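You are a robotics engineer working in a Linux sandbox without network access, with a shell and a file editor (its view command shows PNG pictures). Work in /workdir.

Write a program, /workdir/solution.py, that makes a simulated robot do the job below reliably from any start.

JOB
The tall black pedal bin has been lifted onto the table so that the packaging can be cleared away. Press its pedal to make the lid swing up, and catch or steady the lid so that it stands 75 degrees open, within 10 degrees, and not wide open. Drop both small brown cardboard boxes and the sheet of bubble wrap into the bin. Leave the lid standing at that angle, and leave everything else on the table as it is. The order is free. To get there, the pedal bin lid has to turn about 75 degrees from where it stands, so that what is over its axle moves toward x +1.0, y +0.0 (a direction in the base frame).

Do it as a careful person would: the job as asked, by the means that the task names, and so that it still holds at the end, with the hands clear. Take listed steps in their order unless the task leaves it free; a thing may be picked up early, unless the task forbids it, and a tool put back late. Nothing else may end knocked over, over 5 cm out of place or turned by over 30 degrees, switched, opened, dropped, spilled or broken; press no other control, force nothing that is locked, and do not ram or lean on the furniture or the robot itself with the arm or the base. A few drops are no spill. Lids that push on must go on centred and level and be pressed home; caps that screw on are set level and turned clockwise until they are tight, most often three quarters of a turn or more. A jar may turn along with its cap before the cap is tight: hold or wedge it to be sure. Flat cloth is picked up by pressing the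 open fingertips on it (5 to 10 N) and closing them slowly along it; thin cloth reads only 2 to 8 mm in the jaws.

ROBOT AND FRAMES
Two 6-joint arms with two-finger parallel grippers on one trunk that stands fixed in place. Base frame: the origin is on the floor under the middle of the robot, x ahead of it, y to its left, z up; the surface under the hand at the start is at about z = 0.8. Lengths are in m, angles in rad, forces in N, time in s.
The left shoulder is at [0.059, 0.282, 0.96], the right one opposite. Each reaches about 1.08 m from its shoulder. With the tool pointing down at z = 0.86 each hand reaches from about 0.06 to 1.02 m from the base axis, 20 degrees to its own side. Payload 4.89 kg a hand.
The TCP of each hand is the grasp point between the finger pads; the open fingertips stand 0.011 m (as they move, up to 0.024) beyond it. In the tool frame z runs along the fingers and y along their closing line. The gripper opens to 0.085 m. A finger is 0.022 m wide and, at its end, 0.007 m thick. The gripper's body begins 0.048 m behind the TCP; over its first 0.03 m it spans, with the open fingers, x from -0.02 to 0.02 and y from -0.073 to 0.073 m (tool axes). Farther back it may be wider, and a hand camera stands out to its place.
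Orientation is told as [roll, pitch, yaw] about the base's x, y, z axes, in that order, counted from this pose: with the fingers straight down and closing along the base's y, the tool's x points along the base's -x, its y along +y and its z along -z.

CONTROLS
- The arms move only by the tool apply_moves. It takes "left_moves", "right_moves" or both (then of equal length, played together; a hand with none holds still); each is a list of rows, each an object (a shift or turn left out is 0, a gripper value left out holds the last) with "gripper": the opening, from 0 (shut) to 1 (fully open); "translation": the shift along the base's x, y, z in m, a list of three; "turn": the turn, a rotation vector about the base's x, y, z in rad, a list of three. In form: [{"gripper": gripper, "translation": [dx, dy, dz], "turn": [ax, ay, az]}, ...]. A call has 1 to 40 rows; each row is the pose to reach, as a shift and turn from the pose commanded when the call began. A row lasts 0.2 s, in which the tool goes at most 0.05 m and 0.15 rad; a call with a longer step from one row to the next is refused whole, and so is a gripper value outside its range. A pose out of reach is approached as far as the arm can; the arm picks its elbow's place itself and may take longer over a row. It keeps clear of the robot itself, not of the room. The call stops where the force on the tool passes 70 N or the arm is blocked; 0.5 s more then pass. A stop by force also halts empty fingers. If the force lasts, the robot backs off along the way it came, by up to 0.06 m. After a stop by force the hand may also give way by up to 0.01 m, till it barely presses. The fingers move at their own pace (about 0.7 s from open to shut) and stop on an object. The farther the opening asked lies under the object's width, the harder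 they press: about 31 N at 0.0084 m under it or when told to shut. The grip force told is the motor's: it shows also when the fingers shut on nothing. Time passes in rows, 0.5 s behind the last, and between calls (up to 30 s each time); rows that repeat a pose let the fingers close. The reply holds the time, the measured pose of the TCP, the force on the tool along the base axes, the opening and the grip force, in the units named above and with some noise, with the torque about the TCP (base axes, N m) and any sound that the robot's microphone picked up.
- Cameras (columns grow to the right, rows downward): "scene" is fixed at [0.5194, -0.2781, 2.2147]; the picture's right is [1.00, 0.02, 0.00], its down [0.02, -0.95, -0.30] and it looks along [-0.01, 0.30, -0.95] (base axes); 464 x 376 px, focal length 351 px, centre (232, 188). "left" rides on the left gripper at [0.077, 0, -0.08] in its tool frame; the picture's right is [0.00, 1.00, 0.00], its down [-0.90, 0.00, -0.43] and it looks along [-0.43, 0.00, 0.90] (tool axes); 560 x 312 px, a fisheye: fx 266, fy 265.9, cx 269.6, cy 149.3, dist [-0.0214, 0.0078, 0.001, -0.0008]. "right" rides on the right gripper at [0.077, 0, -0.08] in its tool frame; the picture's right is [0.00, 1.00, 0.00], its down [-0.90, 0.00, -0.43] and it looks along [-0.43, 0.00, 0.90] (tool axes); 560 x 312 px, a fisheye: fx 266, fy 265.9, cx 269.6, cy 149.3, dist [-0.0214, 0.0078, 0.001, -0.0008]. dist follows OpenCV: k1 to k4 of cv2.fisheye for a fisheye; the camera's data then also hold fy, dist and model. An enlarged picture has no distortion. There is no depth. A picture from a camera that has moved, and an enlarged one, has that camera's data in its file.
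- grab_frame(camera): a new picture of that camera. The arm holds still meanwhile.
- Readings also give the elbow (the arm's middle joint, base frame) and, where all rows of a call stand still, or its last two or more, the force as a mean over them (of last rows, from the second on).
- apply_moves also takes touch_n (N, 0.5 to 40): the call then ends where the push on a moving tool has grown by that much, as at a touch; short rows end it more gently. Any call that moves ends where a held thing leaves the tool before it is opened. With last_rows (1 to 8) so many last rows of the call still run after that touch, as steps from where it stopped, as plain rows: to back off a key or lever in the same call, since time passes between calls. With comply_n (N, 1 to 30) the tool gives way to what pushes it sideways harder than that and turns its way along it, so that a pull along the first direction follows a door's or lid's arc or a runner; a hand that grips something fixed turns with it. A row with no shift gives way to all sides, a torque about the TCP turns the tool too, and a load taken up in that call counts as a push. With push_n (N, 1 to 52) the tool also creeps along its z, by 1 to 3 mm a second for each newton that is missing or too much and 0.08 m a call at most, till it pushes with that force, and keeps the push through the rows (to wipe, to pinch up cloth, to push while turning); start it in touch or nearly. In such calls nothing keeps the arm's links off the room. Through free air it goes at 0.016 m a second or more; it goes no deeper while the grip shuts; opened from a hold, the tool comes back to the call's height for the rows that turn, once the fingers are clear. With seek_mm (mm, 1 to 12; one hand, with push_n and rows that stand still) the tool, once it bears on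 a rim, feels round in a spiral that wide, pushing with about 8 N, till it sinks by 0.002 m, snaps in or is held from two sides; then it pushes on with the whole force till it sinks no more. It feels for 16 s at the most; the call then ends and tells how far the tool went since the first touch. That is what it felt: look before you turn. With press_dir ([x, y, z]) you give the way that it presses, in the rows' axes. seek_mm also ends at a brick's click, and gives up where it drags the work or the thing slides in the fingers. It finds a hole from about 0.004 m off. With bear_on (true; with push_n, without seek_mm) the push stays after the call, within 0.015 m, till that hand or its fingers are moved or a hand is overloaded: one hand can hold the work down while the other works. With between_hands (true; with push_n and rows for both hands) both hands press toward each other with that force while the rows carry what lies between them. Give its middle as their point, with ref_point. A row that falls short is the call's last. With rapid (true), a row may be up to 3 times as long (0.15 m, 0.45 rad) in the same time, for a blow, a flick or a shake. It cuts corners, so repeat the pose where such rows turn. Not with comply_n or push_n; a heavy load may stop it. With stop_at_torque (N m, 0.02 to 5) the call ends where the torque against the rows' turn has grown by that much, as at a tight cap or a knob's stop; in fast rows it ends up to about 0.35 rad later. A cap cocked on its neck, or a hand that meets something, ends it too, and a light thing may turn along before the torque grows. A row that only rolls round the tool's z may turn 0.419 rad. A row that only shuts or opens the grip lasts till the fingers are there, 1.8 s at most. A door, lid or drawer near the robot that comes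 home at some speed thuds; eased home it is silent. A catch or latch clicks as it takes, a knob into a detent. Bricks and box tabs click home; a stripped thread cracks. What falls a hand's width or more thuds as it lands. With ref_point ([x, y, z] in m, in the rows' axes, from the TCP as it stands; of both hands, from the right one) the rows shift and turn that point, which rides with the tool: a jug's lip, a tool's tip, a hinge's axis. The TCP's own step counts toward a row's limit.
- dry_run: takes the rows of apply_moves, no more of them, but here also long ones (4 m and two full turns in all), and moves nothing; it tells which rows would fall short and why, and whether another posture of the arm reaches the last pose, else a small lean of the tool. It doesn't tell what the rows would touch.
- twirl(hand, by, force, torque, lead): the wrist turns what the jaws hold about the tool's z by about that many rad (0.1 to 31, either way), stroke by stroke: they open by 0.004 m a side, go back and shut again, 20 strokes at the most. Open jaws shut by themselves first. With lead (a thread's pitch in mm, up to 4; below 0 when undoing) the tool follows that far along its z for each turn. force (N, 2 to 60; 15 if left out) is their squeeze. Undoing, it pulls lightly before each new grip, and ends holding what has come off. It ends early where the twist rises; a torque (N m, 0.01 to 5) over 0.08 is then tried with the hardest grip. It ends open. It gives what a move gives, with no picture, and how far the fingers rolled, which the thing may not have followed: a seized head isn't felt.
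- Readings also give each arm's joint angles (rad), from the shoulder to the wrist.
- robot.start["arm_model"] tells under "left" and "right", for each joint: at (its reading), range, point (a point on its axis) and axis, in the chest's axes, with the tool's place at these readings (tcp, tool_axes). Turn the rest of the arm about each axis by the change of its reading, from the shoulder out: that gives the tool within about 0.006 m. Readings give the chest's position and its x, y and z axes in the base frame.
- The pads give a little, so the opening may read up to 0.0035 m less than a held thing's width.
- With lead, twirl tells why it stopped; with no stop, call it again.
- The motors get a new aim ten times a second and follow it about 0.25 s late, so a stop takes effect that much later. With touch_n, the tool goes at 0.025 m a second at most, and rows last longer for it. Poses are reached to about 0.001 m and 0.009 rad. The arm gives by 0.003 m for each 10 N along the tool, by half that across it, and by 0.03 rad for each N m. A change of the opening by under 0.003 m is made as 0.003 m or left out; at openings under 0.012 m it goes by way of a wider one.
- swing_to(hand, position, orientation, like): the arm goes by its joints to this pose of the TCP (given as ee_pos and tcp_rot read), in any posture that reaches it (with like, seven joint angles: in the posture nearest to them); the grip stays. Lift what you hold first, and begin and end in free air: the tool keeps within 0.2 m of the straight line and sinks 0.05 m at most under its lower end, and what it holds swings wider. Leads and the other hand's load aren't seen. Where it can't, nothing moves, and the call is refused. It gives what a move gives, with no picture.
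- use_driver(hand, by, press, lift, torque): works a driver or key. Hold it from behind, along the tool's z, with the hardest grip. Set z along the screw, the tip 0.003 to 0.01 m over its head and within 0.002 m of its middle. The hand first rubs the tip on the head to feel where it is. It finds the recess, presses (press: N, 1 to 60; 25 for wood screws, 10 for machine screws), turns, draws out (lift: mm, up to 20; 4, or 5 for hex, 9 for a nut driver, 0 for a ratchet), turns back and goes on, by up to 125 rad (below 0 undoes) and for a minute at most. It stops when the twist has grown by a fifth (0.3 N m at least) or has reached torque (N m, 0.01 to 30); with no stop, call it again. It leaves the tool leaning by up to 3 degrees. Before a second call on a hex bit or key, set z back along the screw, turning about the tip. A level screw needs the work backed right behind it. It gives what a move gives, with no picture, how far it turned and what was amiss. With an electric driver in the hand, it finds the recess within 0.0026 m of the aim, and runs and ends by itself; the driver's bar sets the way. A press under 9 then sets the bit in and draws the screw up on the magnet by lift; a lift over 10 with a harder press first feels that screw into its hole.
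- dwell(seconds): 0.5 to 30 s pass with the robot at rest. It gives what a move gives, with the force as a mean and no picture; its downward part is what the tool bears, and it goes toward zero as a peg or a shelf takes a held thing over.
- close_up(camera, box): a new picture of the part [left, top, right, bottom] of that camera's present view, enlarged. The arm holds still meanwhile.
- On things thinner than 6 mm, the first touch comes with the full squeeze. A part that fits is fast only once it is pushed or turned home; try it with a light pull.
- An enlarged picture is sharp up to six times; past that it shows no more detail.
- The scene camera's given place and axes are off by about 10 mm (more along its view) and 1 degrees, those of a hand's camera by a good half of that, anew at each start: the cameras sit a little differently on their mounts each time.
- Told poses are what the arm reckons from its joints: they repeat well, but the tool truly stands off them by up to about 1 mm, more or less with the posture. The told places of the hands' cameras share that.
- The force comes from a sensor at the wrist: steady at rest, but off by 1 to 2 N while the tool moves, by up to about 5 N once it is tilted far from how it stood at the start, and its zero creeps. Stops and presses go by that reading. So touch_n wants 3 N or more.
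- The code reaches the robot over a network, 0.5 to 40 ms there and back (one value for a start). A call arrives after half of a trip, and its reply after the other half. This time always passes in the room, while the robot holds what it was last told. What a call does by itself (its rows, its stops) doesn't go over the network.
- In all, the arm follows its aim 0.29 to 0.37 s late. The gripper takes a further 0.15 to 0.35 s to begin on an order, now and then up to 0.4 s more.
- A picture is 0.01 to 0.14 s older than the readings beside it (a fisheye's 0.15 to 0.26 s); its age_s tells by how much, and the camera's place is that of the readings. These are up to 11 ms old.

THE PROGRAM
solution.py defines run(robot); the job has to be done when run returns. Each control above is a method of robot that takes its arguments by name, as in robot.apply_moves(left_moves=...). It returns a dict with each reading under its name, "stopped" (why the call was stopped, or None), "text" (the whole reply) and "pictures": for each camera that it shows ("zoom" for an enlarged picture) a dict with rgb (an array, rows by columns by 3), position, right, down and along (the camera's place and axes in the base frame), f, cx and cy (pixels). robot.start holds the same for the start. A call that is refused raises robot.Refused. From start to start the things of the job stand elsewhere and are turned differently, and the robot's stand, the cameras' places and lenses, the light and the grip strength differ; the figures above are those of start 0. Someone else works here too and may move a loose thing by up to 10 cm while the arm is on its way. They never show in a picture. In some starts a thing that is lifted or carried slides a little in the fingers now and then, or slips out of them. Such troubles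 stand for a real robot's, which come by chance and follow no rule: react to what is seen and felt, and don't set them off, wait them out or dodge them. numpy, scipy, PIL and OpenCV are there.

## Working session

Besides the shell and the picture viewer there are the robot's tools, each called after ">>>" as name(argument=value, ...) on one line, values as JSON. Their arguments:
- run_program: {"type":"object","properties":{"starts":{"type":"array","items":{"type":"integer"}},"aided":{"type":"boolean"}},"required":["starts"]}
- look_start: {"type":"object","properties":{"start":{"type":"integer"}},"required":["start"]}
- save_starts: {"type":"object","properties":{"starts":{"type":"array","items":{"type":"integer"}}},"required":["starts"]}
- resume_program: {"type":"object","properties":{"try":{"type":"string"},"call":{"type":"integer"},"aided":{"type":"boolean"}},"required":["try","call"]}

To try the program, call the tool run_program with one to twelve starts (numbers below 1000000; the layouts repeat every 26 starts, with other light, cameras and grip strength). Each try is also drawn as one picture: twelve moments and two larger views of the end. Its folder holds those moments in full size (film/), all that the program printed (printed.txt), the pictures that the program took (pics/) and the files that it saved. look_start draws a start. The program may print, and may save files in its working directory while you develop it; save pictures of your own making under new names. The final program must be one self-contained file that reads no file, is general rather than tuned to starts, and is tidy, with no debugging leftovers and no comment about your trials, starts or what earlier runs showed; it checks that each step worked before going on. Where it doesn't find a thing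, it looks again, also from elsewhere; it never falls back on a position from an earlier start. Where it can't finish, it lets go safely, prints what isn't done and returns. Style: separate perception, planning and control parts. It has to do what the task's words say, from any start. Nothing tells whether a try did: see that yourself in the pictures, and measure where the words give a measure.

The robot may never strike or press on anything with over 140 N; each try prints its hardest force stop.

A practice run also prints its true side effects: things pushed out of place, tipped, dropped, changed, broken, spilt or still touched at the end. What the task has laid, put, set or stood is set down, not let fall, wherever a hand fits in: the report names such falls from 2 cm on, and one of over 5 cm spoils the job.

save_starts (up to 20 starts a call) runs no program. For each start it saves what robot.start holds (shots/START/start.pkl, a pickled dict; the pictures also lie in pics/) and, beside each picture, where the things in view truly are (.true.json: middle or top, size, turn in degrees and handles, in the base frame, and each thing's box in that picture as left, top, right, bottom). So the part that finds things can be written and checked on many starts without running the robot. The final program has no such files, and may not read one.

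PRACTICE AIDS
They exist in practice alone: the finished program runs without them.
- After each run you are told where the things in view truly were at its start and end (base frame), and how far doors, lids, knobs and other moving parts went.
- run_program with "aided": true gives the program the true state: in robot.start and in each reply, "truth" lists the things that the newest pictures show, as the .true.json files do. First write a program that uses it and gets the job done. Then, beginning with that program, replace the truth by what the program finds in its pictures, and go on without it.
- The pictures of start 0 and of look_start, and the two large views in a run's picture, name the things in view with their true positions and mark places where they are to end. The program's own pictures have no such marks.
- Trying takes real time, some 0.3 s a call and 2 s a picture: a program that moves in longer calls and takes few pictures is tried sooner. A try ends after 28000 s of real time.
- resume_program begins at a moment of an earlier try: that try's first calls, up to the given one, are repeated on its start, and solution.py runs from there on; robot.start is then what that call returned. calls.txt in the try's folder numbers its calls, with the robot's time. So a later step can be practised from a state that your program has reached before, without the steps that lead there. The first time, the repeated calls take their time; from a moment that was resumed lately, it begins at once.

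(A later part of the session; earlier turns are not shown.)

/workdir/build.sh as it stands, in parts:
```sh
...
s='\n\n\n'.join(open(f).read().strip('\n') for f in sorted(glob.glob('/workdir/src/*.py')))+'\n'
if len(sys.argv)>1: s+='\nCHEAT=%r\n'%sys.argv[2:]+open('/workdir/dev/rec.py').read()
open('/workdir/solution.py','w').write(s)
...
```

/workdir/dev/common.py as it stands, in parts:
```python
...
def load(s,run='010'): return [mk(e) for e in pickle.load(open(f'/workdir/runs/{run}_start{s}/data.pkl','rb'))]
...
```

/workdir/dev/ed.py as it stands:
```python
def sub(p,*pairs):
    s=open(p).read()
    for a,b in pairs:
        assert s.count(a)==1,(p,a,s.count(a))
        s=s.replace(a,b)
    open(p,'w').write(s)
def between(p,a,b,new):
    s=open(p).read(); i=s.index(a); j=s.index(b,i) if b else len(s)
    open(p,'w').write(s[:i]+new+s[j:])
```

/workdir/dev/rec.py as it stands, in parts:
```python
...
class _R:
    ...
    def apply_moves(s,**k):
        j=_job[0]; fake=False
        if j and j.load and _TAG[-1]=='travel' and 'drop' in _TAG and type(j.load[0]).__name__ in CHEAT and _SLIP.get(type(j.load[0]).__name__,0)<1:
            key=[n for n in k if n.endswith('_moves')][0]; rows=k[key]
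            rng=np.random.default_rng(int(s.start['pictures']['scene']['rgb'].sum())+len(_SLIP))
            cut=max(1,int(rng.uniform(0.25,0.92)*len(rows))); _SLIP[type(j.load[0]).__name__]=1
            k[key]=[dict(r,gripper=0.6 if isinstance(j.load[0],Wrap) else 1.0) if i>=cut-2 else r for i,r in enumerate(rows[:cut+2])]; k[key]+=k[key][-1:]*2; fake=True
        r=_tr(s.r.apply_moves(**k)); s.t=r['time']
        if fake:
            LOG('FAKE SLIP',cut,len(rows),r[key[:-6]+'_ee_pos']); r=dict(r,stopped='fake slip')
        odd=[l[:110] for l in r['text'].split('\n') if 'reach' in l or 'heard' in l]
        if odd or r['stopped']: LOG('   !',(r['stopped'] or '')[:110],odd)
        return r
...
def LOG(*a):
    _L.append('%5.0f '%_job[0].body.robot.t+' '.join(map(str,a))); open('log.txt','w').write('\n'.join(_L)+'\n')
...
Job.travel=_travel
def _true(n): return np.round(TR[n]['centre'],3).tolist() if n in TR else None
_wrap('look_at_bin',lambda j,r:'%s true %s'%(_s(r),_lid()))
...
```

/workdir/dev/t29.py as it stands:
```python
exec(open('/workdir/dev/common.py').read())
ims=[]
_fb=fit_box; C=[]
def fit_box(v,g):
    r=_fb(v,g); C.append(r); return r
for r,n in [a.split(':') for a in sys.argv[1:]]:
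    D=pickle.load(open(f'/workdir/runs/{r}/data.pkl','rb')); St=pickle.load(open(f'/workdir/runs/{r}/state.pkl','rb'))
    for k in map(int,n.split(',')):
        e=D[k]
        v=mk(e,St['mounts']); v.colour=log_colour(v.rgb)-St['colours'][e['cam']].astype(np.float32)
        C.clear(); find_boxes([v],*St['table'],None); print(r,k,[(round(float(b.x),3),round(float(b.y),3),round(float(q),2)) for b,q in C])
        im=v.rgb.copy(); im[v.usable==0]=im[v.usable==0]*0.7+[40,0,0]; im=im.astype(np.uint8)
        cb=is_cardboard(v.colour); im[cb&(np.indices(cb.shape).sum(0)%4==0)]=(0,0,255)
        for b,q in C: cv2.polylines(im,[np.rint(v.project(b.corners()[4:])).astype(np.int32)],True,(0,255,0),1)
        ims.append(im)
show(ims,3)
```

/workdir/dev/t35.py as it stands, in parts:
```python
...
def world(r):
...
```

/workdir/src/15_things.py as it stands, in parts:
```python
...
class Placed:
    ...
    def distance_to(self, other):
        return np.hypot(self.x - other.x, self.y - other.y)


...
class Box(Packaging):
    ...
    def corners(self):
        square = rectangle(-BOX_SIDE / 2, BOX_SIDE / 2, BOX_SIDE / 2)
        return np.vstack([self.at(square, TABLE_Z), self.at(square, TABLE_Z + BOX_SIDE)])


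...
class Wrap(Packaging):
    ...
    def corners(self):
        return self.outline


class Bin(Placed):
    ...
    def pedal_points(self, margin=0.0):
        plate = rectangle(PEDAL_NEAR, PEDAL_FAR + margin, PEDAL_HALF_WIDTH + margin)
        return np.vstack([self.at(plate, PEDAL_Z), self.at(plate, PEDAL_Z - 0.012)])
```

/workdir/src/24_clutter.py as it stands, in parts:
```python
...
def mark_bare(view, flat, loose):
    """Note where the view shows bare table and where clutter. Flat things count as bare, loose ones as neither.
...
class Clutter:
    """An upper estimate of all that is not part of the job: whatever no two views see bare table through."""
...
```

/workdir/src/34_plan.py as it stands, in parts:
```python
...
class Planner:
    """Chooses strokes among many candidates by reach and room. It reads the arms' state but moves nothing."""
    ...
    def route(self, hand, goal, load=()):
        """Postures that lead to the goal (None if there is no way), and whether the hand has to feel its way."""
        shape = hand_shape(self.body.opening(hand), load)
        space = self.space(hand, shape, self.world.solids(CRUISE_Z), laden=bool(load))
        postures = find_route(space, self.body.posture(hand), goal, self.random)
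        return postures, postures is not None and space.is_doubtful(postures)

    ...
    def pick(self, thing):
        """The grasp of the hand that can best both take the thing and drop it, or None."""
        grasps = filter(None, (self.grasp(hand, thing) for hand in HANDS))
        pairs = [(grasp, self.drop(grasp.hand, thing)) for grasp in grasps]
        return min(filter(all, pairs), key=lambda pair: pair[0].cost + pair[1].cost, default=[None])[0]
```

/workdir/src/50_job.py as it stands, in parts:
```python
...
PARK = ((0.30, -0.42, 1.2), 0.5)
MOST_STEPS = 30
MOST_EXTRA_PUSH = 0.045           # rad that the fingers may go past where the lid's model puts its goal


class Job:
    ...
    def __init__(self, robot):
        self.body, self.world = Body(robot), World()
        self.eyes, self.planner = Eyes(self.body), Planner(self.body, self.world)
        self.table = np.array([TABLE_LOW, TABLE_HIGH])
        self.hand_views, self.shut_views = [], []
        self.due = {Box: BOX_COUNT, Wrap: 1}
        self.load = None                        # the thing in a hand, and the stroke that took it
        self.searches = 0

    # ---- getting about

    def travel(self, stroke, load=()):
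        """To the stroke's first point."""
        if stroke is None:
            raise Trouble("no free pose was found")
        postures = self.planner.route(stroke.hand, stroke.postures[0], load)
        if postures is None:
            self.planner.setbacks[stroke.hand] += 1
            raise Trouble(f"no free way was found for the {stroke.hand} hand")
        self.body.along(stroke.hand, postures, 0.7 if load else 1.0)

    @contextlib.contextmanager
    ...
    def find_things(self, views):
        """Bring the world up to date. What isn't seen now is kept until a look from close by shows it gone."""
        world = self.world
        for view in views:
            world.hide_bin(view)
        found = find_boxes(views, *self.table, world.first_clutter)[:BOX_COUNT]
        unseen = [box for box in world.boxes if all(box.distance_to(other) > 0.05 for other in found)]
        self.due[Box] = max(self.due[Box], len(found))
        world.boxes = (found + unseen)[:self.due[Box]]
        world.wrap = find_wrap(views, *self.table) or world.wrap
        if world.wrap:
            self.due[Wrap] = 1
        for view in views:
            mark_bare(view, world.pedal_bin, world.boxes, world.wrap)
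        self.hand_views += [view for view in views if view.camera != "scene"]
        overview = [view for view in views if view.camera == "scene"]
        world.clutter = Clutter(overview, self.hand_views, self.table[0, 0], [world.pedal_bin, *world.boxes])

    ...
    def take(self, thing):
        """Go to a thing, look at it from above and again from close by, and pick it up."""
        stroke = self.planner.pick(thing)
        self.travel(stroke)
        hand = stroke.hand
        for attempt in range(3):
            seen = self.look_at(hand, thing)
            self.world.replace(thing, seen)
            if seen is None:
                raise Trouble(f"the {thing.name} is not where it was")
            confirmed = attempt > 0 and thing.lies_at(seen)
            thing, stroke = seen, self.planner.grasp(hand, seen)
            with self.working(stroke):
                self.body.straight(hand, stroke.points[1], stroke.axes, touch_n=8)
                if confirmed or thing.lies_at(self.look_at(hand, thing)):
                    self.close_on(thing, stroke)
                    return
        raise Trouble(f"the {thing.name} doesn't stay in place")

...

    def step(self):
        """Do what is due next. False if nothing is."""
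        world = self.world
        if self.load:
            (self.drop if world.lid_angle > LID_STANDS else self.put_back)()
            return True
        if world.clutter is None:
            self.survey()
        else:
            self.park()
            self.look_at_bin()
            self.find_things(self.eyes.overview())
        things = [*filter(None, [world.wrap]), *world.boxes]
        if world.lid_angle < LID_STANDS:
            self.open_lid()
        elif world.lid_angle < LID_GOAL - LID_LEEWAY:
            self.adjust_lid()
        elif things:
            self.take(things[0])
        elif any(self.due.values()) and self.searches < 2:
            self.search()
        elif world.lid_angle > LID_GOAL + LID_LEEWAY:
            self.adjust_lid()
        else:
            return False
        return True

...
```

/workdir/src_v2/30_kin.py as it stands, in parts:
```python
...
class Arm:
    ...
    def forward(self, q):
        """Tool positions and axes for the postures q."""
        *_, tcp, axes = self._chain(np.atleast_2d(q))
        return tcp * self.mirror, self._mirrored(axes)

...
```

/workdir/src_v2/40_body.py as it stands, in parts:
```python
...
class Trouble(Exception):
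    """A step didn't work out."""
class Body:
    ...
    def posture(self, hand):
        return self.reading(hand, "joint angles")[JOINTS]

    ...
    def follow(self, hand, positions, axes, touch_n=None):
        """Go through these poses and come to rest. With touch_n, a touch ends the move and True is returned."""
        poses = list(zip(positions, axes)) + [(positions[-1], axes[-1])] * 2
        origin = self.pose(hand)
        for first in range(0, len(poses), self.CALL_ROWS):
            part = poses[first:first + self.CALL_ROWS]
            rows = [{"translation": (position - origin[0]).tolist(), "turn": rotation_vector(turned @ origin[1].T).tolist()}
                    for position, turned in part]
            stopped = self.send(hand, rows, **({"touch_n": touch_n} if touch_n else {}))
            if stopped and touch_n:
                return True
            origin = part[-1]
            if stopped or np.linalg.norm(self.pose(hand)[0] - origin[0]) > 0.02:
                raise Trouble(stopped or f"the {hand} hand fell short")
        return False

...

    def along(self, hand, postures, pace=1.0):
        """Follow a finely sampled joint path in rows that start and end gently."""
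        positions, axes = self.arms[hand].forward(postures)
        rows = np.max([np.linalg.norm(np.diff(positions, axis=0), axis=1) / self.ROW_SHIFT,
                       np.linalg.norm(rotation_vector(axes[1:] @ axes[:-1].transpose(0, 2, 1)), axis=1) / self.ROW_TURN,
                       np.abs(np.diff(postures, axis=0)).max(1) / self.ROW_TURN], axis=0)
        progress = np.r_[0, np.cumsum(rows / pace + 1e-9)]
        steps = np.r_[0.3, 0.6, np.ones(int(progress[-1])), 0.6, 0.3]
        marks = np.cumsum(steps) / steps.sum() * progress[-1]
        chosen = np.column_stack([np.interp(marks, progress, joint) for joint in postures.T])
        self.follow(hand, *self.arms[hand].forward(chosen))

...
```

```bash
cd /workdir && python3 - <<'EOF'
exec(open('/workdir/dev/ed.py').read())
sub('src/50_job.py',
("MOST_STEPS = 30\n","MOST_STEPS = 30\nMOST_ATTEMPTS = 5                 # at a thing that stays in one place\n"),
("        self.hand_views, self.shut_views = [], []\n","        self.shut_views = []\n"),
("        self.searches = 0\n\n    # ---- getting","        self.attempts, self.searches = [], 0\n\n    # ---- getting"),
('''        postures = self.planner.route(stroke.hand, stroke.postures[0], load)
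        if postures is None:
            self.planner.setbacks[stroke.hand] += 1
            raise Trouble(f"no free way was found for the {stroke.hand} hand")
        self.body.along(stroke.hand, postures, 0.7 if load else 1.0)
''','''        hand = stroke.hand
        postures, doubtful = self.planner.route(hand, stroke.postures[0], load)
        if postures is None:
            self.planner.setbacks[hand] += 1
            raise Trouble(f"no free way was found for the {hand} hand")
        if self.body.along(hand, postures, 0.7 if load else 1.0, touch_n=12 if doubtful else None):
            reached = np.argmin(np.linalg.norm(postures - self.body.posture(hand), axis=1))
            self.body.along(hand, np.vstack([self.body.posture(hand), postures[reached::-1]]), 0.7)
            raise Trouble(f"the {hand} hand met something on its way")
'''),
('''        for view in views:
            mark_bare(view, world.pedal_bin, world.boxes, world.wrap)
        self.hand_views += [view for view in views if view.camera != "scene"]
        overview = [view for view in views if view.camera == "scene"]
        world.clutter = Clutter(overview, self.hand_views, self.table[0, 0], [world.pedal_bin, *world.boxes])
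''','''        flat, loose = [world.pedal_bin.pedal_points(0.008)], [box.corners() for box in world.boxes]
        if world.wrap:                          # once it has been moved, it may cover something
            (loose if world.clutter else flat).append(world.wrap.corners())
        for view in views:
            mark_bare(view, flat, loose)
        world.clutter = Clutter(world.clutter, views, self.table[0, 0], world.pedal_bin, world.boxes)
'''),
('''        stroke = self.planner.pick(thing)
        self.travel(stroke)
''','''        self.attempts.append(thing)
        stroke = self.planner.pick(thing)
        self.travel(stroke)
'''),
('''            if seen is None:
                raise Trouble(f"the {thing.name} is not where it was")
''','''            if seen is None:
                self.planner.failed_grasps.append(stroke)
                raise Trouble(f"the {thing.name} is not where it was")
'''),
('''    def step(self):
''','''    def next_thing(self):
        """The least tried thing, or None. The wrap goes first, so that the boxes weigh it down."""
        def attempts(thing):
            return sum(thing.distance_to(tried) < 0.03 for tried in self.attempts)

        things = filter(None, [self.world.wrap, *self.world.boxes])
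        return min((thing for thing in things if attempts(thing) < MOST_ATTEMPTS), key=attempts, default=None)

    def step(self):
'''),
('''        things = [*filter(None, [world.wrap]), *world.boxes]
''',''),
('''        elif things:
            self.take(things[0])
''','''        elif self.next_thing():
            self.take(self.next_thing())
'''))
sub('src/40_body.py',
('''    def along(self, hand, postures, pace=1.0):''','''    def along(self, hand, postures, pace, touch_n=None):'''),
('''        self.follow(hand, *self.arms[hand].forward(chosen))''','''        return self.follow(hand, *self.arms[hand].forward(chosen), touch_n)'''),
('''raise Trouble(stopped or f"the {hand} hand fell short")''','''raise Trouble(f"the {hand} hand's move {stopped.split(';')[0] if stopped else 'fell short'}")'''))
sub('dev/rec.py',("def _true(n):","""def _route(self,*a,f=Planner.route):
    r=f(self,*a)
    if r[1]: LOG('   doubtful route')
    return r
Planner.route=_route
def _true(n):"""),
("_SLIP.get(type(j.load[0]).__name__,0)<1:","_SLIP.get(type(j.load[0]).__name__,0)<(3 if isinstance(j.load[0],Box) else 1):"),
("+len(_SLIP))","+sum(_SLIP.values()))"),
("_SLIP[type(j.load[0]).__name__]=1","_SLIP[type(j.load[0]).__name__]=_SLIP.get(type(j.load[0]).__name__,0)+1"),
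("rng.uniform(0.25,0.92)","rng.uniform(0.1,0.85)"))
EOF
./build.sh dev Wrap Box
```

```text
(no output)
```

>>> run_program(starts=[4,9,20,22], aided=true)

```text
start 4: the program ran to its end; ended at 465 s after 191 calls; force stops 0; side effects: none; picture: runs/025_start4/film.png
truly, at the start (base frame, m): pedal middle [0.732, 0.196, 0.839], turned to -0.0 degrees (shut 0.0, open 6.0); pedal bin lid middle [0.723, 0.345, 1.163], turned to -0.0 degrees (shut 0.0, open 94.0); tamper box middle [0.885, 0.038, 0.834], turned 15.0 degrees; pedal bin middle [0.723, 0.346, 0.972], turned 4.0 degrees; bubble wrap middle [0.644, 0.081, 0.803], its own corners [[0.595, 0.178, 0.809], [0.597, -0.017, 0.809], [0.703, -0.02, 0.803], [0.695, 0.179, 0.803]], 100% lying open; basket box middle [0.623, -0.103, 0.832], turned -144.0 degrees; tamper cap middle [0.56, -0.33, 0.858], turned -90.0 degrees; coffee tamper middle [0.56, -0.33, 0.831], turned -90.0 degrees; basket box lid middle [0.626, -0.107, 0.864], turned to -0.0 degrees (shut 0.0, open 150.0); tamping mat middle [0.56, -0.33, 0.803], turned -86.0 degrees
truly, at the end (base frame, m): pedal middle [0.732, 0.196, 0.839], turned to -0.0 degrees (shut 0.0, open 6.0); pedal bin lid middle [0.716, 0.465, 1.276], turned to 80.8 degrees (shut 0.0, open 94.0); tamper box middle [0.738, 0.394, 0.865], turned 88.0 degrees; pedal bin middle [0.723, 0.346, 0.972], turned 4.0 degrees; bubble wrap middle [0.721, 0.347, 0.831], its own corners [[0.811, 0.29, 0.836], [0.704, 0.451, 0.83], [0.618, 0.39, 0.842], [0.725, 0.242, 0.827]], 99% lying open; basket box middle [0.745, 0.282, 0.864], turned 119.0 degrees; tamper cap middle [0.56, -0.33, 0.858], turned -90.0 degrees; espresso cup middle [0.525, 0.51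, 0.828], turned 180.0 degrees; brew lever middle [0.597, 0.72, 1.048], turned to -0.0 degrees (shut 0.0, open 62.0)
truly, parts that move: pedal turns from 0 (shut) to 6 (open) degrees: -0 at the start, -0 to 6.5 on the way, -0 at the end; pedal bin lid turns from 0 (shut) to 94 (open) degrees: -0 at the start, -0 to 80.8 on the way, 80.8 at the end; basket box lid turns from 0 (shut) to 150 (open) degrees: -0 at the start, -0 to 5.3 on the way, 0.5 at the end; brew lever turns from 0 (shut) to 62 (open) degrees: -0 at the start, -0 to -0 on the way, -0 at the end; tamper box lid turns from 0 (shut) to 150 (open) degrees: -0 at the start, -0 to 0.5 on the way, -0 at the end; steam wand turns from 0 (shut) to 55 (open) degrees: -0 at the start, -0 to -0 on the way, -0 at the end; steam knob turns from 0 (shut) to 120 (open) degrees: 0 at the start, 0 to 0 on the way, 0 at the end; piston rod slides from 0 (shut) to 36 (open) mm: -0 at the start, -0 to -0 on the way, -0 at the end
Looking again, as the left hand's move fake slip.
Looking again, as the bubble wrap slipped out of the fingers.
Looking again, as the left hand's move fake slip.
Looking again, as the box slipped out of the fingers.
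Looking again, as the left hand's move fake slip.
Looking again, as the box slipped out of the fingers.
Looking again, as the right hand's move fake slip.
Looking again, as the box slipped out of the fingers.
The lid stands at 81.4 degrees.

start 9: the program ran to its end; ended at 535 s after 178 calls; force stops 0; side effects: none; picture: runs/025_start9/film.png
truly, at the start (base frame, m): pedal middle [0.782, 0.317, 0.839], turned to -0.0 degrees (shut 0.0, open 6.0); pedal bin lid middle [0.633, 0.318, 1.163], turned to -0.0 degrees (shut 0.0, open 94.0); tamper box middle [0.662, -0.098, 0.834], turned -159.0 degrees; pedal bin middle [0.632, 0.318, 0.972], turned 90.0 degrees; bubble wrap middle [0.644, 0.081, 0.803], its own corners [[0.595, 0.178, 0.809], [0.597, -0.017, 0.809], [0.703, -0.02, 0.803], [0.695, 0.179, 0.803]], 100% lying open; basket box middle [0.451, 0.051, 0.832], turned 44.0 degrees; tamper cap middle [0.56, -0.33, 0.858], turned -90.0 degrees; coffee tamper middle [0.56, -0.33, 0.831], turned -90.0 degrees; tamper box lid middle [0.664, -0.102, 0.868], turned to -0.0 degrees (shut 0.0, open 150.0); tamping mat middle [0.56, -0.33, 0.803], turned -86.0 degrees
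truly, at the end (base frame, m): pedal middle [0.782, 0.317, 0.839], turned to -0.0 degrees (shut 0.0, open 6.0); pedal bin lid middle [0.516, 0.319, 1.276], turned to 79.7 degrees (shut 0.0, open 94.0); tamper box middle [0.644, 0.285, 0.864], turned 159.0 degrees; pedal bin middle [0.632, 0.318, 0.972], turned 90.0 degrees; bubble wrap middle [0.638, 0.314, 0.831], its own corners [[0.736, 0.345, 0.849], [0.554, 0.379, 0.827], [0.532, 0.278, 0.849], [0.722, 0.25, 0.83]], 100% lying open; basket box middle [0.6, 0.381, 0.863], turned -98.0 degrees; basket box lid middle [0.575, 0.404, 0.863], turned to 0.8 degrees (shut 0.0, open 150.0); tamper cap middle [0.56, -0.33, 0.858], turned -90.0 degrees; brew lever middle [0.597, 0.72, 1.048], turned to -0.0 degrees (shut 0.0, open 62.0)
truly, parts that move: pedal turns from 0 (shut) to 6 (open) degrees: -0 at the start, -0 to 6.5 on the way, -0 at the end; pedal bin lid turns from 0 (shut) to 94 (open) degrees: -0 at the start, -0 to 79.8 on the way, 79.7 at the end; tamper box lid turns from 0 (shut) to 150 (open) degrees: -0 at the start, -0 to 48.5 on the way, 48.5 at the end; basket box lid turns from 0 (shut) to 150 (open) degrees: -0 at the start, -0 to 0.8 on the way, 0.8 at the end; brew lever turns from 0 (shut) to 62 (open) degrees: -0 at the start, -0 to -0 on the way, -0 at the end; steam wand turns from 0 (shut) to 55 (open) degrees: -0 at the start, -0 to -0 on the way, -0 at the end; piston rod slides from 0 (shut) to 36 (open) mm: -0 at the start, -0 to -0 on the way, -0 at the end
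Looking again, as the right hand's move fake slip.
Looking again, as the bubble wrap slipped out of the fingers.
Looking again, as the right hand's move fake slip.
Looking again, as the box slipped out of the fingers.
Looking again, as the right hand's move fake slip.
Looking again, as the box slipped out of the fingers.
Looking again, as the right hand's move fake slip.
Looking again, as the box slipped out of the fingers.
The lid stands at 80.3 degrees.

start 20: the program ran to its end; ended at 464 s after 191 calls; force stops 0; side effects: tamper box broken; picture: runs/025_start20/film.png
truly, at the start (base frame, m): pedal middle [0.58, 0.27, 0.839], turned to -0.0 degrees (shut 0.0, open 6.0); pedal bin lid middle [0.729, 0.27, 1.163], turned to -0.0 degrees (shut 0.0, open 94.0); tamper box middle [0.767, -0.314, 0.834], turned -111.0 degrees; pedal bin middle [0.73, 0.27, 0.972], turned -90.0 degrees; bubble wrap middle [0.694, 0.031, 0.803], its own corners [[0.645, 0.128, 0.809], [0.647, -0.067, 0.809], [0.753, -0.07, 0.803], [0.745, 0.129, 0.803]], 100% lying open; basket box middle [0.432, -0.295, 0.832], turned 50.0 degrees; basket box lid middle [0.429, -0.292, 0.864], turned to -0.0 degrees (shut 0.0, open 150.0); tamper cap middle [0.61, -0.38, 0.858], turned -90.0 degrees; coffee tamper middle [0.61, -0.38, 0.831], turned -90.0 degrees; espresso cup middle [0.575, 0.46, 0.828], turned 180.0 degrees; tamper box lid middle [0.771, -0.316, 0.868], turned to -0.0 degrees (shut 0.0, open 150.0); tamping mat middle [0.61, -0.38, 0.803], turned -86.0 degrees; brew lever middle [0.647, 0.67, 1.048], turned to -0.0 degrees (shut 0.0, open 62.0)
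truly, at the end (base frame, m): pedal middle [0.58, 0.27, 0.839], turned to -0.0 degrees (shut 0.0, open 6.0); pedal bin lid middle [0.847, 0.27, 1.276], turned to 80.1 degrees (shut 0.0, open 94.0); tamper box middle [0.664, 0.297, 0.863], turned 143.0 degrees; pedal bin middle [0.73, 0.27, 0.972], turned -90.0 degrees; basket box middle [0.735, 0.277, 0.866], turned 125.0 degrees; milk pitcher middle [0.43, 0.668, 0.847], turned -90.0 degrees
truly, parts that move: pedal turns from 0 (shut) to 6 (open) degrees: -0 at the start, -0 to 6.5 on the way, -0 at the end; pedal bin lid turns from 0 (shut) to 94 (open) degrees: -0 at the start, -0 to 80.2 on the way, 80.1 at the end; basket box lid turns from 0 (shut) to 150 (open) degrees: -0 at the start, -0 to 0.6 on the way, -0 at the end; tamper box lid turns from 0 (shut) to 150 (open) degrees: -0 at the start, -0 to 11.9 on the way, 5 at the end; brew lever turns from 0 (shut) to 62 (open) degrees: -0 at the start, -0 to -0 on the way, -0 at the end; steam wand turns from 0 (shut) to 55 (open) degrees: -0 at the start, -0 to -0 on the way, -0 at the end; steam knob turns from 0 (shut) to 120 (open) degrees: 0 at the start, 0 to 0 on the way, 0 at the end; piston rod slides from 0 (shut) to 36 (open) mm: -0 at the start, -0 to -0 on the way, -0 at the end
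Looking again, as the right hand's move fake slip.
Looking again, as the bubble wrap slipped out of the fingers.
Looking again, as the right hand's move fake slip.
Looking again, as the box slipped out of the fingers.
Looking again, as the left hand's move fake slip.
Looking again, as the box slipped out of the fingers.
Looking again, as the right hand's move fake slip.
Looking again, as the box slipped out of the fingers.
Looking again, as the fingers met something on their way to the box.
The lid stands at 80.6 degrees.

start 22: the program ran to its end; ended at 443 s after 183 calls; force stops 0; side effects: none; picture: runs/025_start22/film.png
truly, at the start (base frame, m): pedal middle [0.581, 0.227, 0.839], turned to -0.0 degrees (shut 0.0, open 6.0); pedal bin lid middle [0.727, 0.198, 1.163], turned to -0.0 degrees (shut 0.0, open 94.0); tamper box middle [0.712, -0.378, 0.834], turned 36.0 degrees; pedal bin middle [0.728, 0.198, 0.972], turned -101.0 degrees; bubble wrap middle [0.644, -0.069, 0.803], its own corners [[0.595, 0.028, 0.809], [0.597, -0.167, 0.809], [0.703, -0.17, 0.803], [0.695, 0.029, 0.803]], 100% lying open; basket box middle [0.362, -0.279, 0.832], turned 132.0 degrees; brew lever middle [0.597, 0.57, 1.048], turned to -0.0 degrees (shut 0.0, open 62.0); basket box lid middle [0.359, -0.282, 0.864], turned to -0.0 degrees (shut 0.0, open 150.0); espresso cup middle [0.525, 0.36, 0.828], turned 180.0 degrees; tamper box lid middle [0.709, -0.375, 0.868], turned to -0.0 degrees (shut 0.0, open 150.0); tamper cap middle [0.56, -0.48, 0.858], turned -90.0 degrees; piston rod middle [0.782, 0.57, 1.072], slid to -0.0 (shut 0.0, open 0.036); espresso cup middle [0.54, 0.45, 0.828], turned 110.0 degrees; coffee tamper middle [0.56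, -0.48, 0.831], turned -90.0 degrees
truly, at the end (base frame, m): pedal middle [0.581, 0.227, 0.839], turned to -0.0 degrees (shut 0.0, open 6.0); pedal bin lid middle [0.844, 0.175, 1.276], turned to 80.7 degrees (shut 0.0, open 94.0); tamper box middle [0.67, 0.215, 0.864], turned 75.0 degrees; pedal bin middle [0.728, 0.198, 0.972], turned -101.0 degrees; basket box middle [0.743, 0.154, 0.865], turned 4.0 degrees; brew lever middle [0.597, 0.57, 1.048], turned to -0.0 degrees (shut 0.0, open 62.0); milk pitcher middle [0.38, 0.568, 0.847], turned -90.0 degrees; tamper cap middle [0.56, -0.48, 0.858], turned -90.0 degrees; espresso cup middle [0.525, 0.36, 0.828], turned 180.0 degrees; espresso cup middle [0.54, 0.45, 0.828], turned 110.0 degrees
truly, parts that move: pedal turns from 0 (shut) to 6 (open) degrees: -0 at the start, -0 to 6.5 on the way, -0 at the end; pedal bin lid turns from 0 (shut) to 94 (open) degrees: -0 at the start, -0 to 80.7 on the way, 80.7 at the end; brew lever turns from 0 (shut) to 62 (open) degrees: -0 at the start, -0 to -0 on the way, -0 at the end; basket box lid turns from 0 (shut) to 150 (open) degrees: -0 at the start, -0 to -0 on the way, -0 at the end; tamper box lid turns from 0 (shut) to 150 (open) degrees: -0 at the start, -0 to 4.9 on the way, 0 at the end; piston rod slides from 0 (shut) to 36 (open) mm: -0 at the start, -0 to -0 on the way, -0 at the end; steam wand turns from 0 (shut) to 55 (open) degrees: -0 at the start, -0 to -0 on the way, -0 at the end; steam knob turns from 0 (shut) to 120 (open) degrees: 0 at the start, 0 to 0 on the way, 0 at the end
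Looking again, as the right hand's move fake slip.
Looking again, as the bubble wrap slipped out of the fingers.
Looking again, as the right hand's move fake slip.
Looking again, as the box slipped out of the fingers.
Looking again, as the left hand's move fake slip.
Looking again, as the box slipped out of the fingers.
Looking again, as the right hand's move fake slip.
Looking again, as the box slipped out of the fingers.
The lid stands at 80.7 degrees.
```

```bash
cd /workdir && grep -c doubtful runs/025_*/log.txt; grep -h squeeze runs/025_*/log.txt | tr -s ' ' | tr '\n' ';'; echo; tail -42 runs/025_start20/log.txt | cut -c1-170 | grep -v look_at_bin; python3 dev/t29.py 025_start20:$(python3 -c "
import pickle
D=pickle.load(open('runs/025_start20/data.pkl','rb'))
L=[i for i,e in enumerate(D) if 'look_at' in e['tag'] and e['cam']!='scene']
print(','.join(map(str,L[-6:])))")
```

```text
runs/025_start20/log.txt:0
runs/025_start22/log.txt:0
runs/025_start4/log.txt:0
runs/025_start9/log.txt:2
 238 squeeze 0.0668 14.0; 274 squeeze 0.0691 12.4; 312 squeeze 0.0668 15.8; 351 squeeze 0.066 10.1; 436 squeeze 0.06 15.7; 239 squeeze 0.0667 12.2; 287 squeeze 0.069 10.5; 326 squeeze 0.0671 13.7; 364 squeeze 0.0647 13.8; 413 squeeze 0.0675 13.6; 246 squeeze 0.0667 12.1; 284 squeeze 0.0673 14.4; 344 squeeze 0.0653 9.1; 384 squeeze 0.0655 10.0; 436 squeeze 0.0673 15.8; 322 squeeze 0.0665 9.7; 360 squeeze 0.0665 10.6; 401 squeeze 0.0668 10.9; 443 squeeze 0.0665 10.4; 503 squeeze 0.0673 10.7;
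  322    ! fake slip ['heard: thud']
  322 TROUBLE the right hand's move fake slip
  322 drop
  322 TROUBLE the box slipped out of the fingers
  326 find_things Box(0.403 -0.070 1) Box(0.621 -0.158 26) None true [[0.618, -0.157, 0.833], [0.402, -0.069, 0.834], [0.713, 0.283, 0.834]]
  326 take Box(0.403 -0.070 1)
  336 look_at Box(0.402 -0.070 1)
  336 working left tilt1 az-179 at[0.402, -0.07, 0.845] c0.1
  343 look_at Box(0.401 -0.069 1)
  343 close_on Box(0.402 -0.070 1) left tilt1 az-179 at[0.402, -0.07, 0.845] c0.1
  351    squeeze 0.066 10.1
  355 drop
  355 working left tilt0 az0 at[0.723, 0.27, 1.16] c0.2 
  373    !  ['heard: thud']
  379 find_things Box(0.621 -0.157 26) None true [[0.618, -0.157, 0.833], [0.729, 0.27, 0.868], [0.713, 0.285, 0.837]]
  379 take Box(0.621 -0.157 26)
  389 look_at Box(0.620 -0.157 26)
  389 working left tilt0 az-64 at[0.62, -0.157, 0.844] c0.0
  397 look_at Box(0.619 -0.157 26)
  397 close_on Box(0.620 -0.157 26) left tilt0 az-64 at[0.62, -0.157, 0.844] c0.0
  399    ! stopped in row 9 (left hand): the force on the tool changed by as much as was asked; the commanded pose now li []
  401 TROUBLE the fingers met something on their way to the box
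  408 find_things Box(0.621 -0.158 26) None true [[0.618, -0.157, 0.833], [0.729, 0.27, 0.868], [0.713, 0.285, 0.837]]
  408 take Box(0.621 -0.158 26)
  418 look_at Box(0.606 -0.163 26)
  418 working left tilt0 az-154 at[0.606, -0.163, 0.844] c0.0
  425 look_at Box(0.606 -0.163 26)
  425 close_on Box(0.606 -0.163 26) left tilt0 az-154 at[0.606, -0.163, 0.844] c0.0
  431    ! stopped in row 4 (left hand): the held thing left the tool; the commanded pose is now the measured one []
  433    ! stopped in row 4 (left hand): the held thing left the tool; the commanded pose is now the measured one ['heard: crack']
  436    squeeze 0.06 15.7
  441 drop
  441 working left tilt0 az0 at[0.723, 0.269, 1.16] c0.1 
  458    !  ['heard: thud']
  464 find_things None true [[0.664, 0.297, 0.863], [0.735, 0.277, 0.866], [0.724, 0.282, 0.833]]
  464 end cpu 71 lid 80.1
025_start20 61 [(0.401, -0.07, 1.04)]
025_start20 62 [(0.401, -0.07, 0.92)]
025_start20 69 [(0.605, -0.164, 0.71), (0.812, 0.009, 0.31)]
025_start20 70 [(0.618, -0.157, 0.62)]
025_start20 76 [(0.606, -0.163, 0.86)]
025_start20 77 [(0.606, -0.163, 0.78)]
```

View /workdir/dev/v.png

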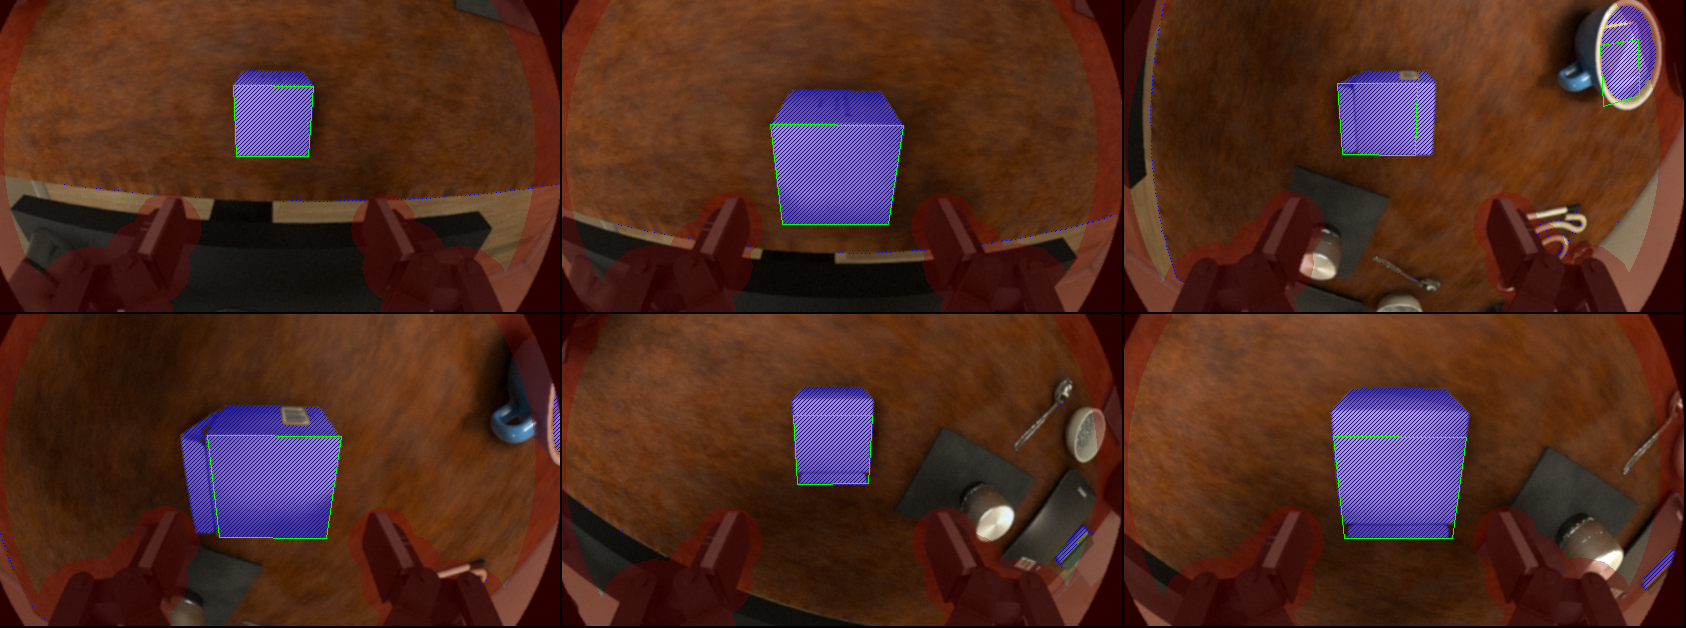

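```bash
cd /workdir && ls && wc -l src/* && cat build.sh && cat src/00_head.py src/05_const.py src/10_geometry.py src/15_things.py
```

```text
build.sh
dev
pics
runs
shots
solution.py
src
src_v2
start0
   15 src/00_head.py
   36 src/05_const.py
   33 src/10_geometry.py
   98 src/15_things.py
  101 src/20_view.py
  112 src/21_colour.py
  272 src/22_find.py
   71 src/24_clutter.py
  117 src/30_kin.py
  142 src/32_space.py
  223 src/34_plan.py
  140 src/40_body.py
  342 src/50_job.py
 1702 total
#!/bin/bash
# usage: build.sh [dev [cheats]]
python3 - "$@" <<'PY'
import glob,sys
s='\n\n\n'.join(open(f).read().strip('\n') for f in sorted(glob.glob('/workdir/src/*.py')))+'\n'
if len(sys.argv)>1: s+='\nCHEAT=%r\n'%sys.argv[2:]+open('/workdir/dev/rec.py').read()
open('/workdir/solution.py','w').write(s)
PY
python3 -c "exec(open('/workdir/solution.py').read())"
"""Open a pedal bin by its pedal, steady its lid, and drop two boxes and a sheet of bubble wrap into it.

Perception fits simple models of these things to the pictures, planning picks free strokes and routes,
and control plays them. The job looks again before every step and after it.
"""

import contextlib
import itertools
from dataclasses import dataclass

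import cv2
import numpy as np
from scipy import ndimage, optimize
from scipy.spatial.transform import Rotation

# ======================================================================
# What is known of the things of the job (m, rad)
# ======================================================================

TABLE_Z = 0.8
TABLE_LOW, TABLE_HIGH = (0.16, -0.85), (1.2, 0.85)        # the stretch of table that is searched
HANDS = ("right", "left")
JAW_SPAN = 0.085
CAMERA_IN_TOOL = np.array([0.077, 0.0, -0.08])
CAMERA_PITCH = 0.445                                       # it looks this far in toward the fingers

BIN_RADIUS, BIN_INNER_RADIUS = 0.125, 0.115
RIM_Z = TABLE_Z + 0.34
HINGE_Z = TABLE_Z + 0.349
# The lid's dome as (radius, height) pairs.
LID_PROFILE = ((0.124, -0.003), (0.124, 0.006), (0.115, 0.016), (0.095, 0.026), (0.06, 0.034), (0.02, 0.037))
TAB_REACH, TAB_HALF_WIDTH = 0.145, 0.037
PEDAL_NEAR, PEDAL_FAR, PEDAL_HALF_WIDTH = 0.128, 0.173, 0.046
PEDAL_Z = TABLE_Z + 0.045
PEDAL_TRAVEL = 0.029
PEDAL_SPOT = 0.157                                         # where to press, from the bin's middle

# The pedal alone leaves the lid short of where the hinge's friction holds it. That hold is surest near
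# the lid's balance, so the lid is set in the upper part of the 65 to 85 degrees that the job allows.
LID_BY_PEDAL = np.radians(68.2)
LID_STANDS = np.radians(74)
LID_GOAL, LID_LEEWAY = np.radians(81), np.radians(2.3)
LID_WIDEST = np.radians(94)

BOX_COUNT = 2
BOX_SIDE = 0.067
BOX_GRIP_DEPTH = 0.023                                     # any deeper, and the fingers' links meet its top
BOX_SQUEEZE = 8.0                                          # N; its walls give at about three times this
WRAP_AREA = 0.02
WRAP_Z = TABLE_Z + 0.006

# ======================================================================
# Geometry helpers
# ======================================================================

UP = np.array([0.0, 0.0, 1.0])
TOOL_DOWN = np.diag([-1.0, 1.0, -1.0])


def rotation(vector):
    return Rotation.from_rotvec(vector).as_matrix()


def rotation_vector(matrix):
    return Rotation.from_matrix(matrix).as_rotvec()


def heading(angle):
    """Level unit vector at this angle from the base's x."""
    return np.stack([np.cos(angle), np.sin(angle), np.zeros_like(angle, float)], axis=-1)


def tool_axes(yaw=0.0, tilt=0.0, toward=0.0):
    """Axes of a tool that points down, is turned by yaw and then tips its fingers toward a heading."""
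    tipping = np.expand_dims(tilt, -1) * np.cross(heading(toward), UP)
    return rotation(tipping) @ rotation(np.expand_dims(yaw, -1) * UP) @ TOOL_DOWN


def at_height(point, z):
    return np.array([point[0], point[1], z])


def wrapped(angle, period=2 * np.pi):
    return (angle + period / 2) % period - period / 2
def rectangle(near, far, half_width):
    return np.array([[near, -half_width], [far, -half_width], [far, half_width], [near, half_width]])


def circle(radius, count=36):
    turn = np.linspace(0, 2 * np.pi, count, endpoint=False)
    return radius * np.column_stack([np.cos(turn), np.sin(turn)])


def rings(profile):
    """Points on level circles about the z axis, for (radius, height) pairs."""
    return np.array([(x, y, z) for radius, z in profile for x, y in circle(radius, 48)])


DOME = rings(LID_PROFILE)
SHUT_LID, OPEN_RIM = DOME + HINGE_Z * UP, rings([(BIN_RADIUS, RIM_Z - 0.002)])


@dataclass(eq=False)
class Placed:
    """Something that stands at (x, y) and faces along yaw."""
    x: float
    y: float
    yaw: float

    @property
    def front(self):
        return heading(self.yaw)

    def at(self, level, z):
        """Base-frame points for (ahead, left) places in the thing's own frame, at the height z."""
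        return np.array([self.x, self.y, z]) + np.asarray(level) @ np.array([self.front, heading(self.yaw + np.pi / 2)])

    def middle(self, z=TABLE_Z):
        return np.array([self.x, self.y, z])

    def distance_to(self, other):
        return np.hypot(self.x - other.x, self.y - other.y)


class Packaging(Placed):
    """GAP: the range of the jaws that hold it. LEEWAY: how far off a grasp may be. IN_HAND: spheres in the tool frame."""

    def lies_at(self, seen):
        return seen is not None and self.distance_to(seen) < self.LEEWAY


class Box(Packaging):
    name = "box"
    GAP, LEEWAY = (0.05, 0.08), 0.007
    IN_HAND = [(0, 0, 0.01, 0.052), (0, 0, 0.024, 0.048)]

    def corners(self):
        square = rectangle(-BOX_SIDE / 2, BOX_SIDE / 2, BOX_SIDE / 2)
        return np.vstack([self.at(square, TABLE_Z), self.at(square, TABLE_Z + BOX_SIDE)])


@dataclass(eq=False)
class Wrap(Packaging):
    """yaw runs along the sheet's length."""
    outline: np.ndarray

    name = "bubble wrap"
    GAP, LEEWAY = (0.002, 0.04), 0.03
    IN_HAND = [(x, 0, 0.01, 0.03) for x in (-0.04, 0.04)] + [(x, y, 0.06, 0.035) for x in (-0.035, 0.035) for y in (-0.015, 0.015)]

    def corners(self):
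        return self.outline


class Bin(Placed):
    """yaw points from the middle to the pedal; the hinge is on the other side."""

    def lid_frame(self, angle):
        """The hinge, and as columns the lid's axes: toward its tab, along the hinge, out of its top."""
        left = heading(self.yaw + np.pi / 2)
        return self.at([-BIN_RADIUS, 0], HINGE_Z), rotation(-angle * left) @ np.column_stack([self.front, left, UP])

    def on_lid(self, angle, local):
        hinge, axes = self.lid_frame(angle)
        return hinge + np.asarray(local) @ axes.T

    def swung(self, point, angle):
        """A point carried round the hinge as the lid opens by this much."""
        hinge, axes = self.lid_frame(0.0)
        return self.on_lid(angle, (point - hinge) @ axes)

    def lid_points(self, angle):
        tab = np.column_stack([rectangle(0.12, TAB_REACH, TAB_HALF_WIDTH), np.full(4, 0.002)])
        return self.on_lid(angle, np.vstack([DOME, tab]) + [BIN_RADIUS, 0, 0])

    def body_points(self):
        """The body from the boxes' height up; lower down, a box may stand before it."""
        return np.vstack([self.at(circle(BIN_RADIUS), z) for z in (TABLE_Z + BOX_SIDE, HINGE_Z)])

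    def pedal_points(self, margin=0.0):
        plate = rectangle(PEDAL_NEAR, PEDAL_FAR + margin, PEDAL_HALF_WIDTH + margin)
        return np.vstack([self.at(plate, PEDAL_Z), self.at(plate, PEDAL_Z - 0.012)])
```

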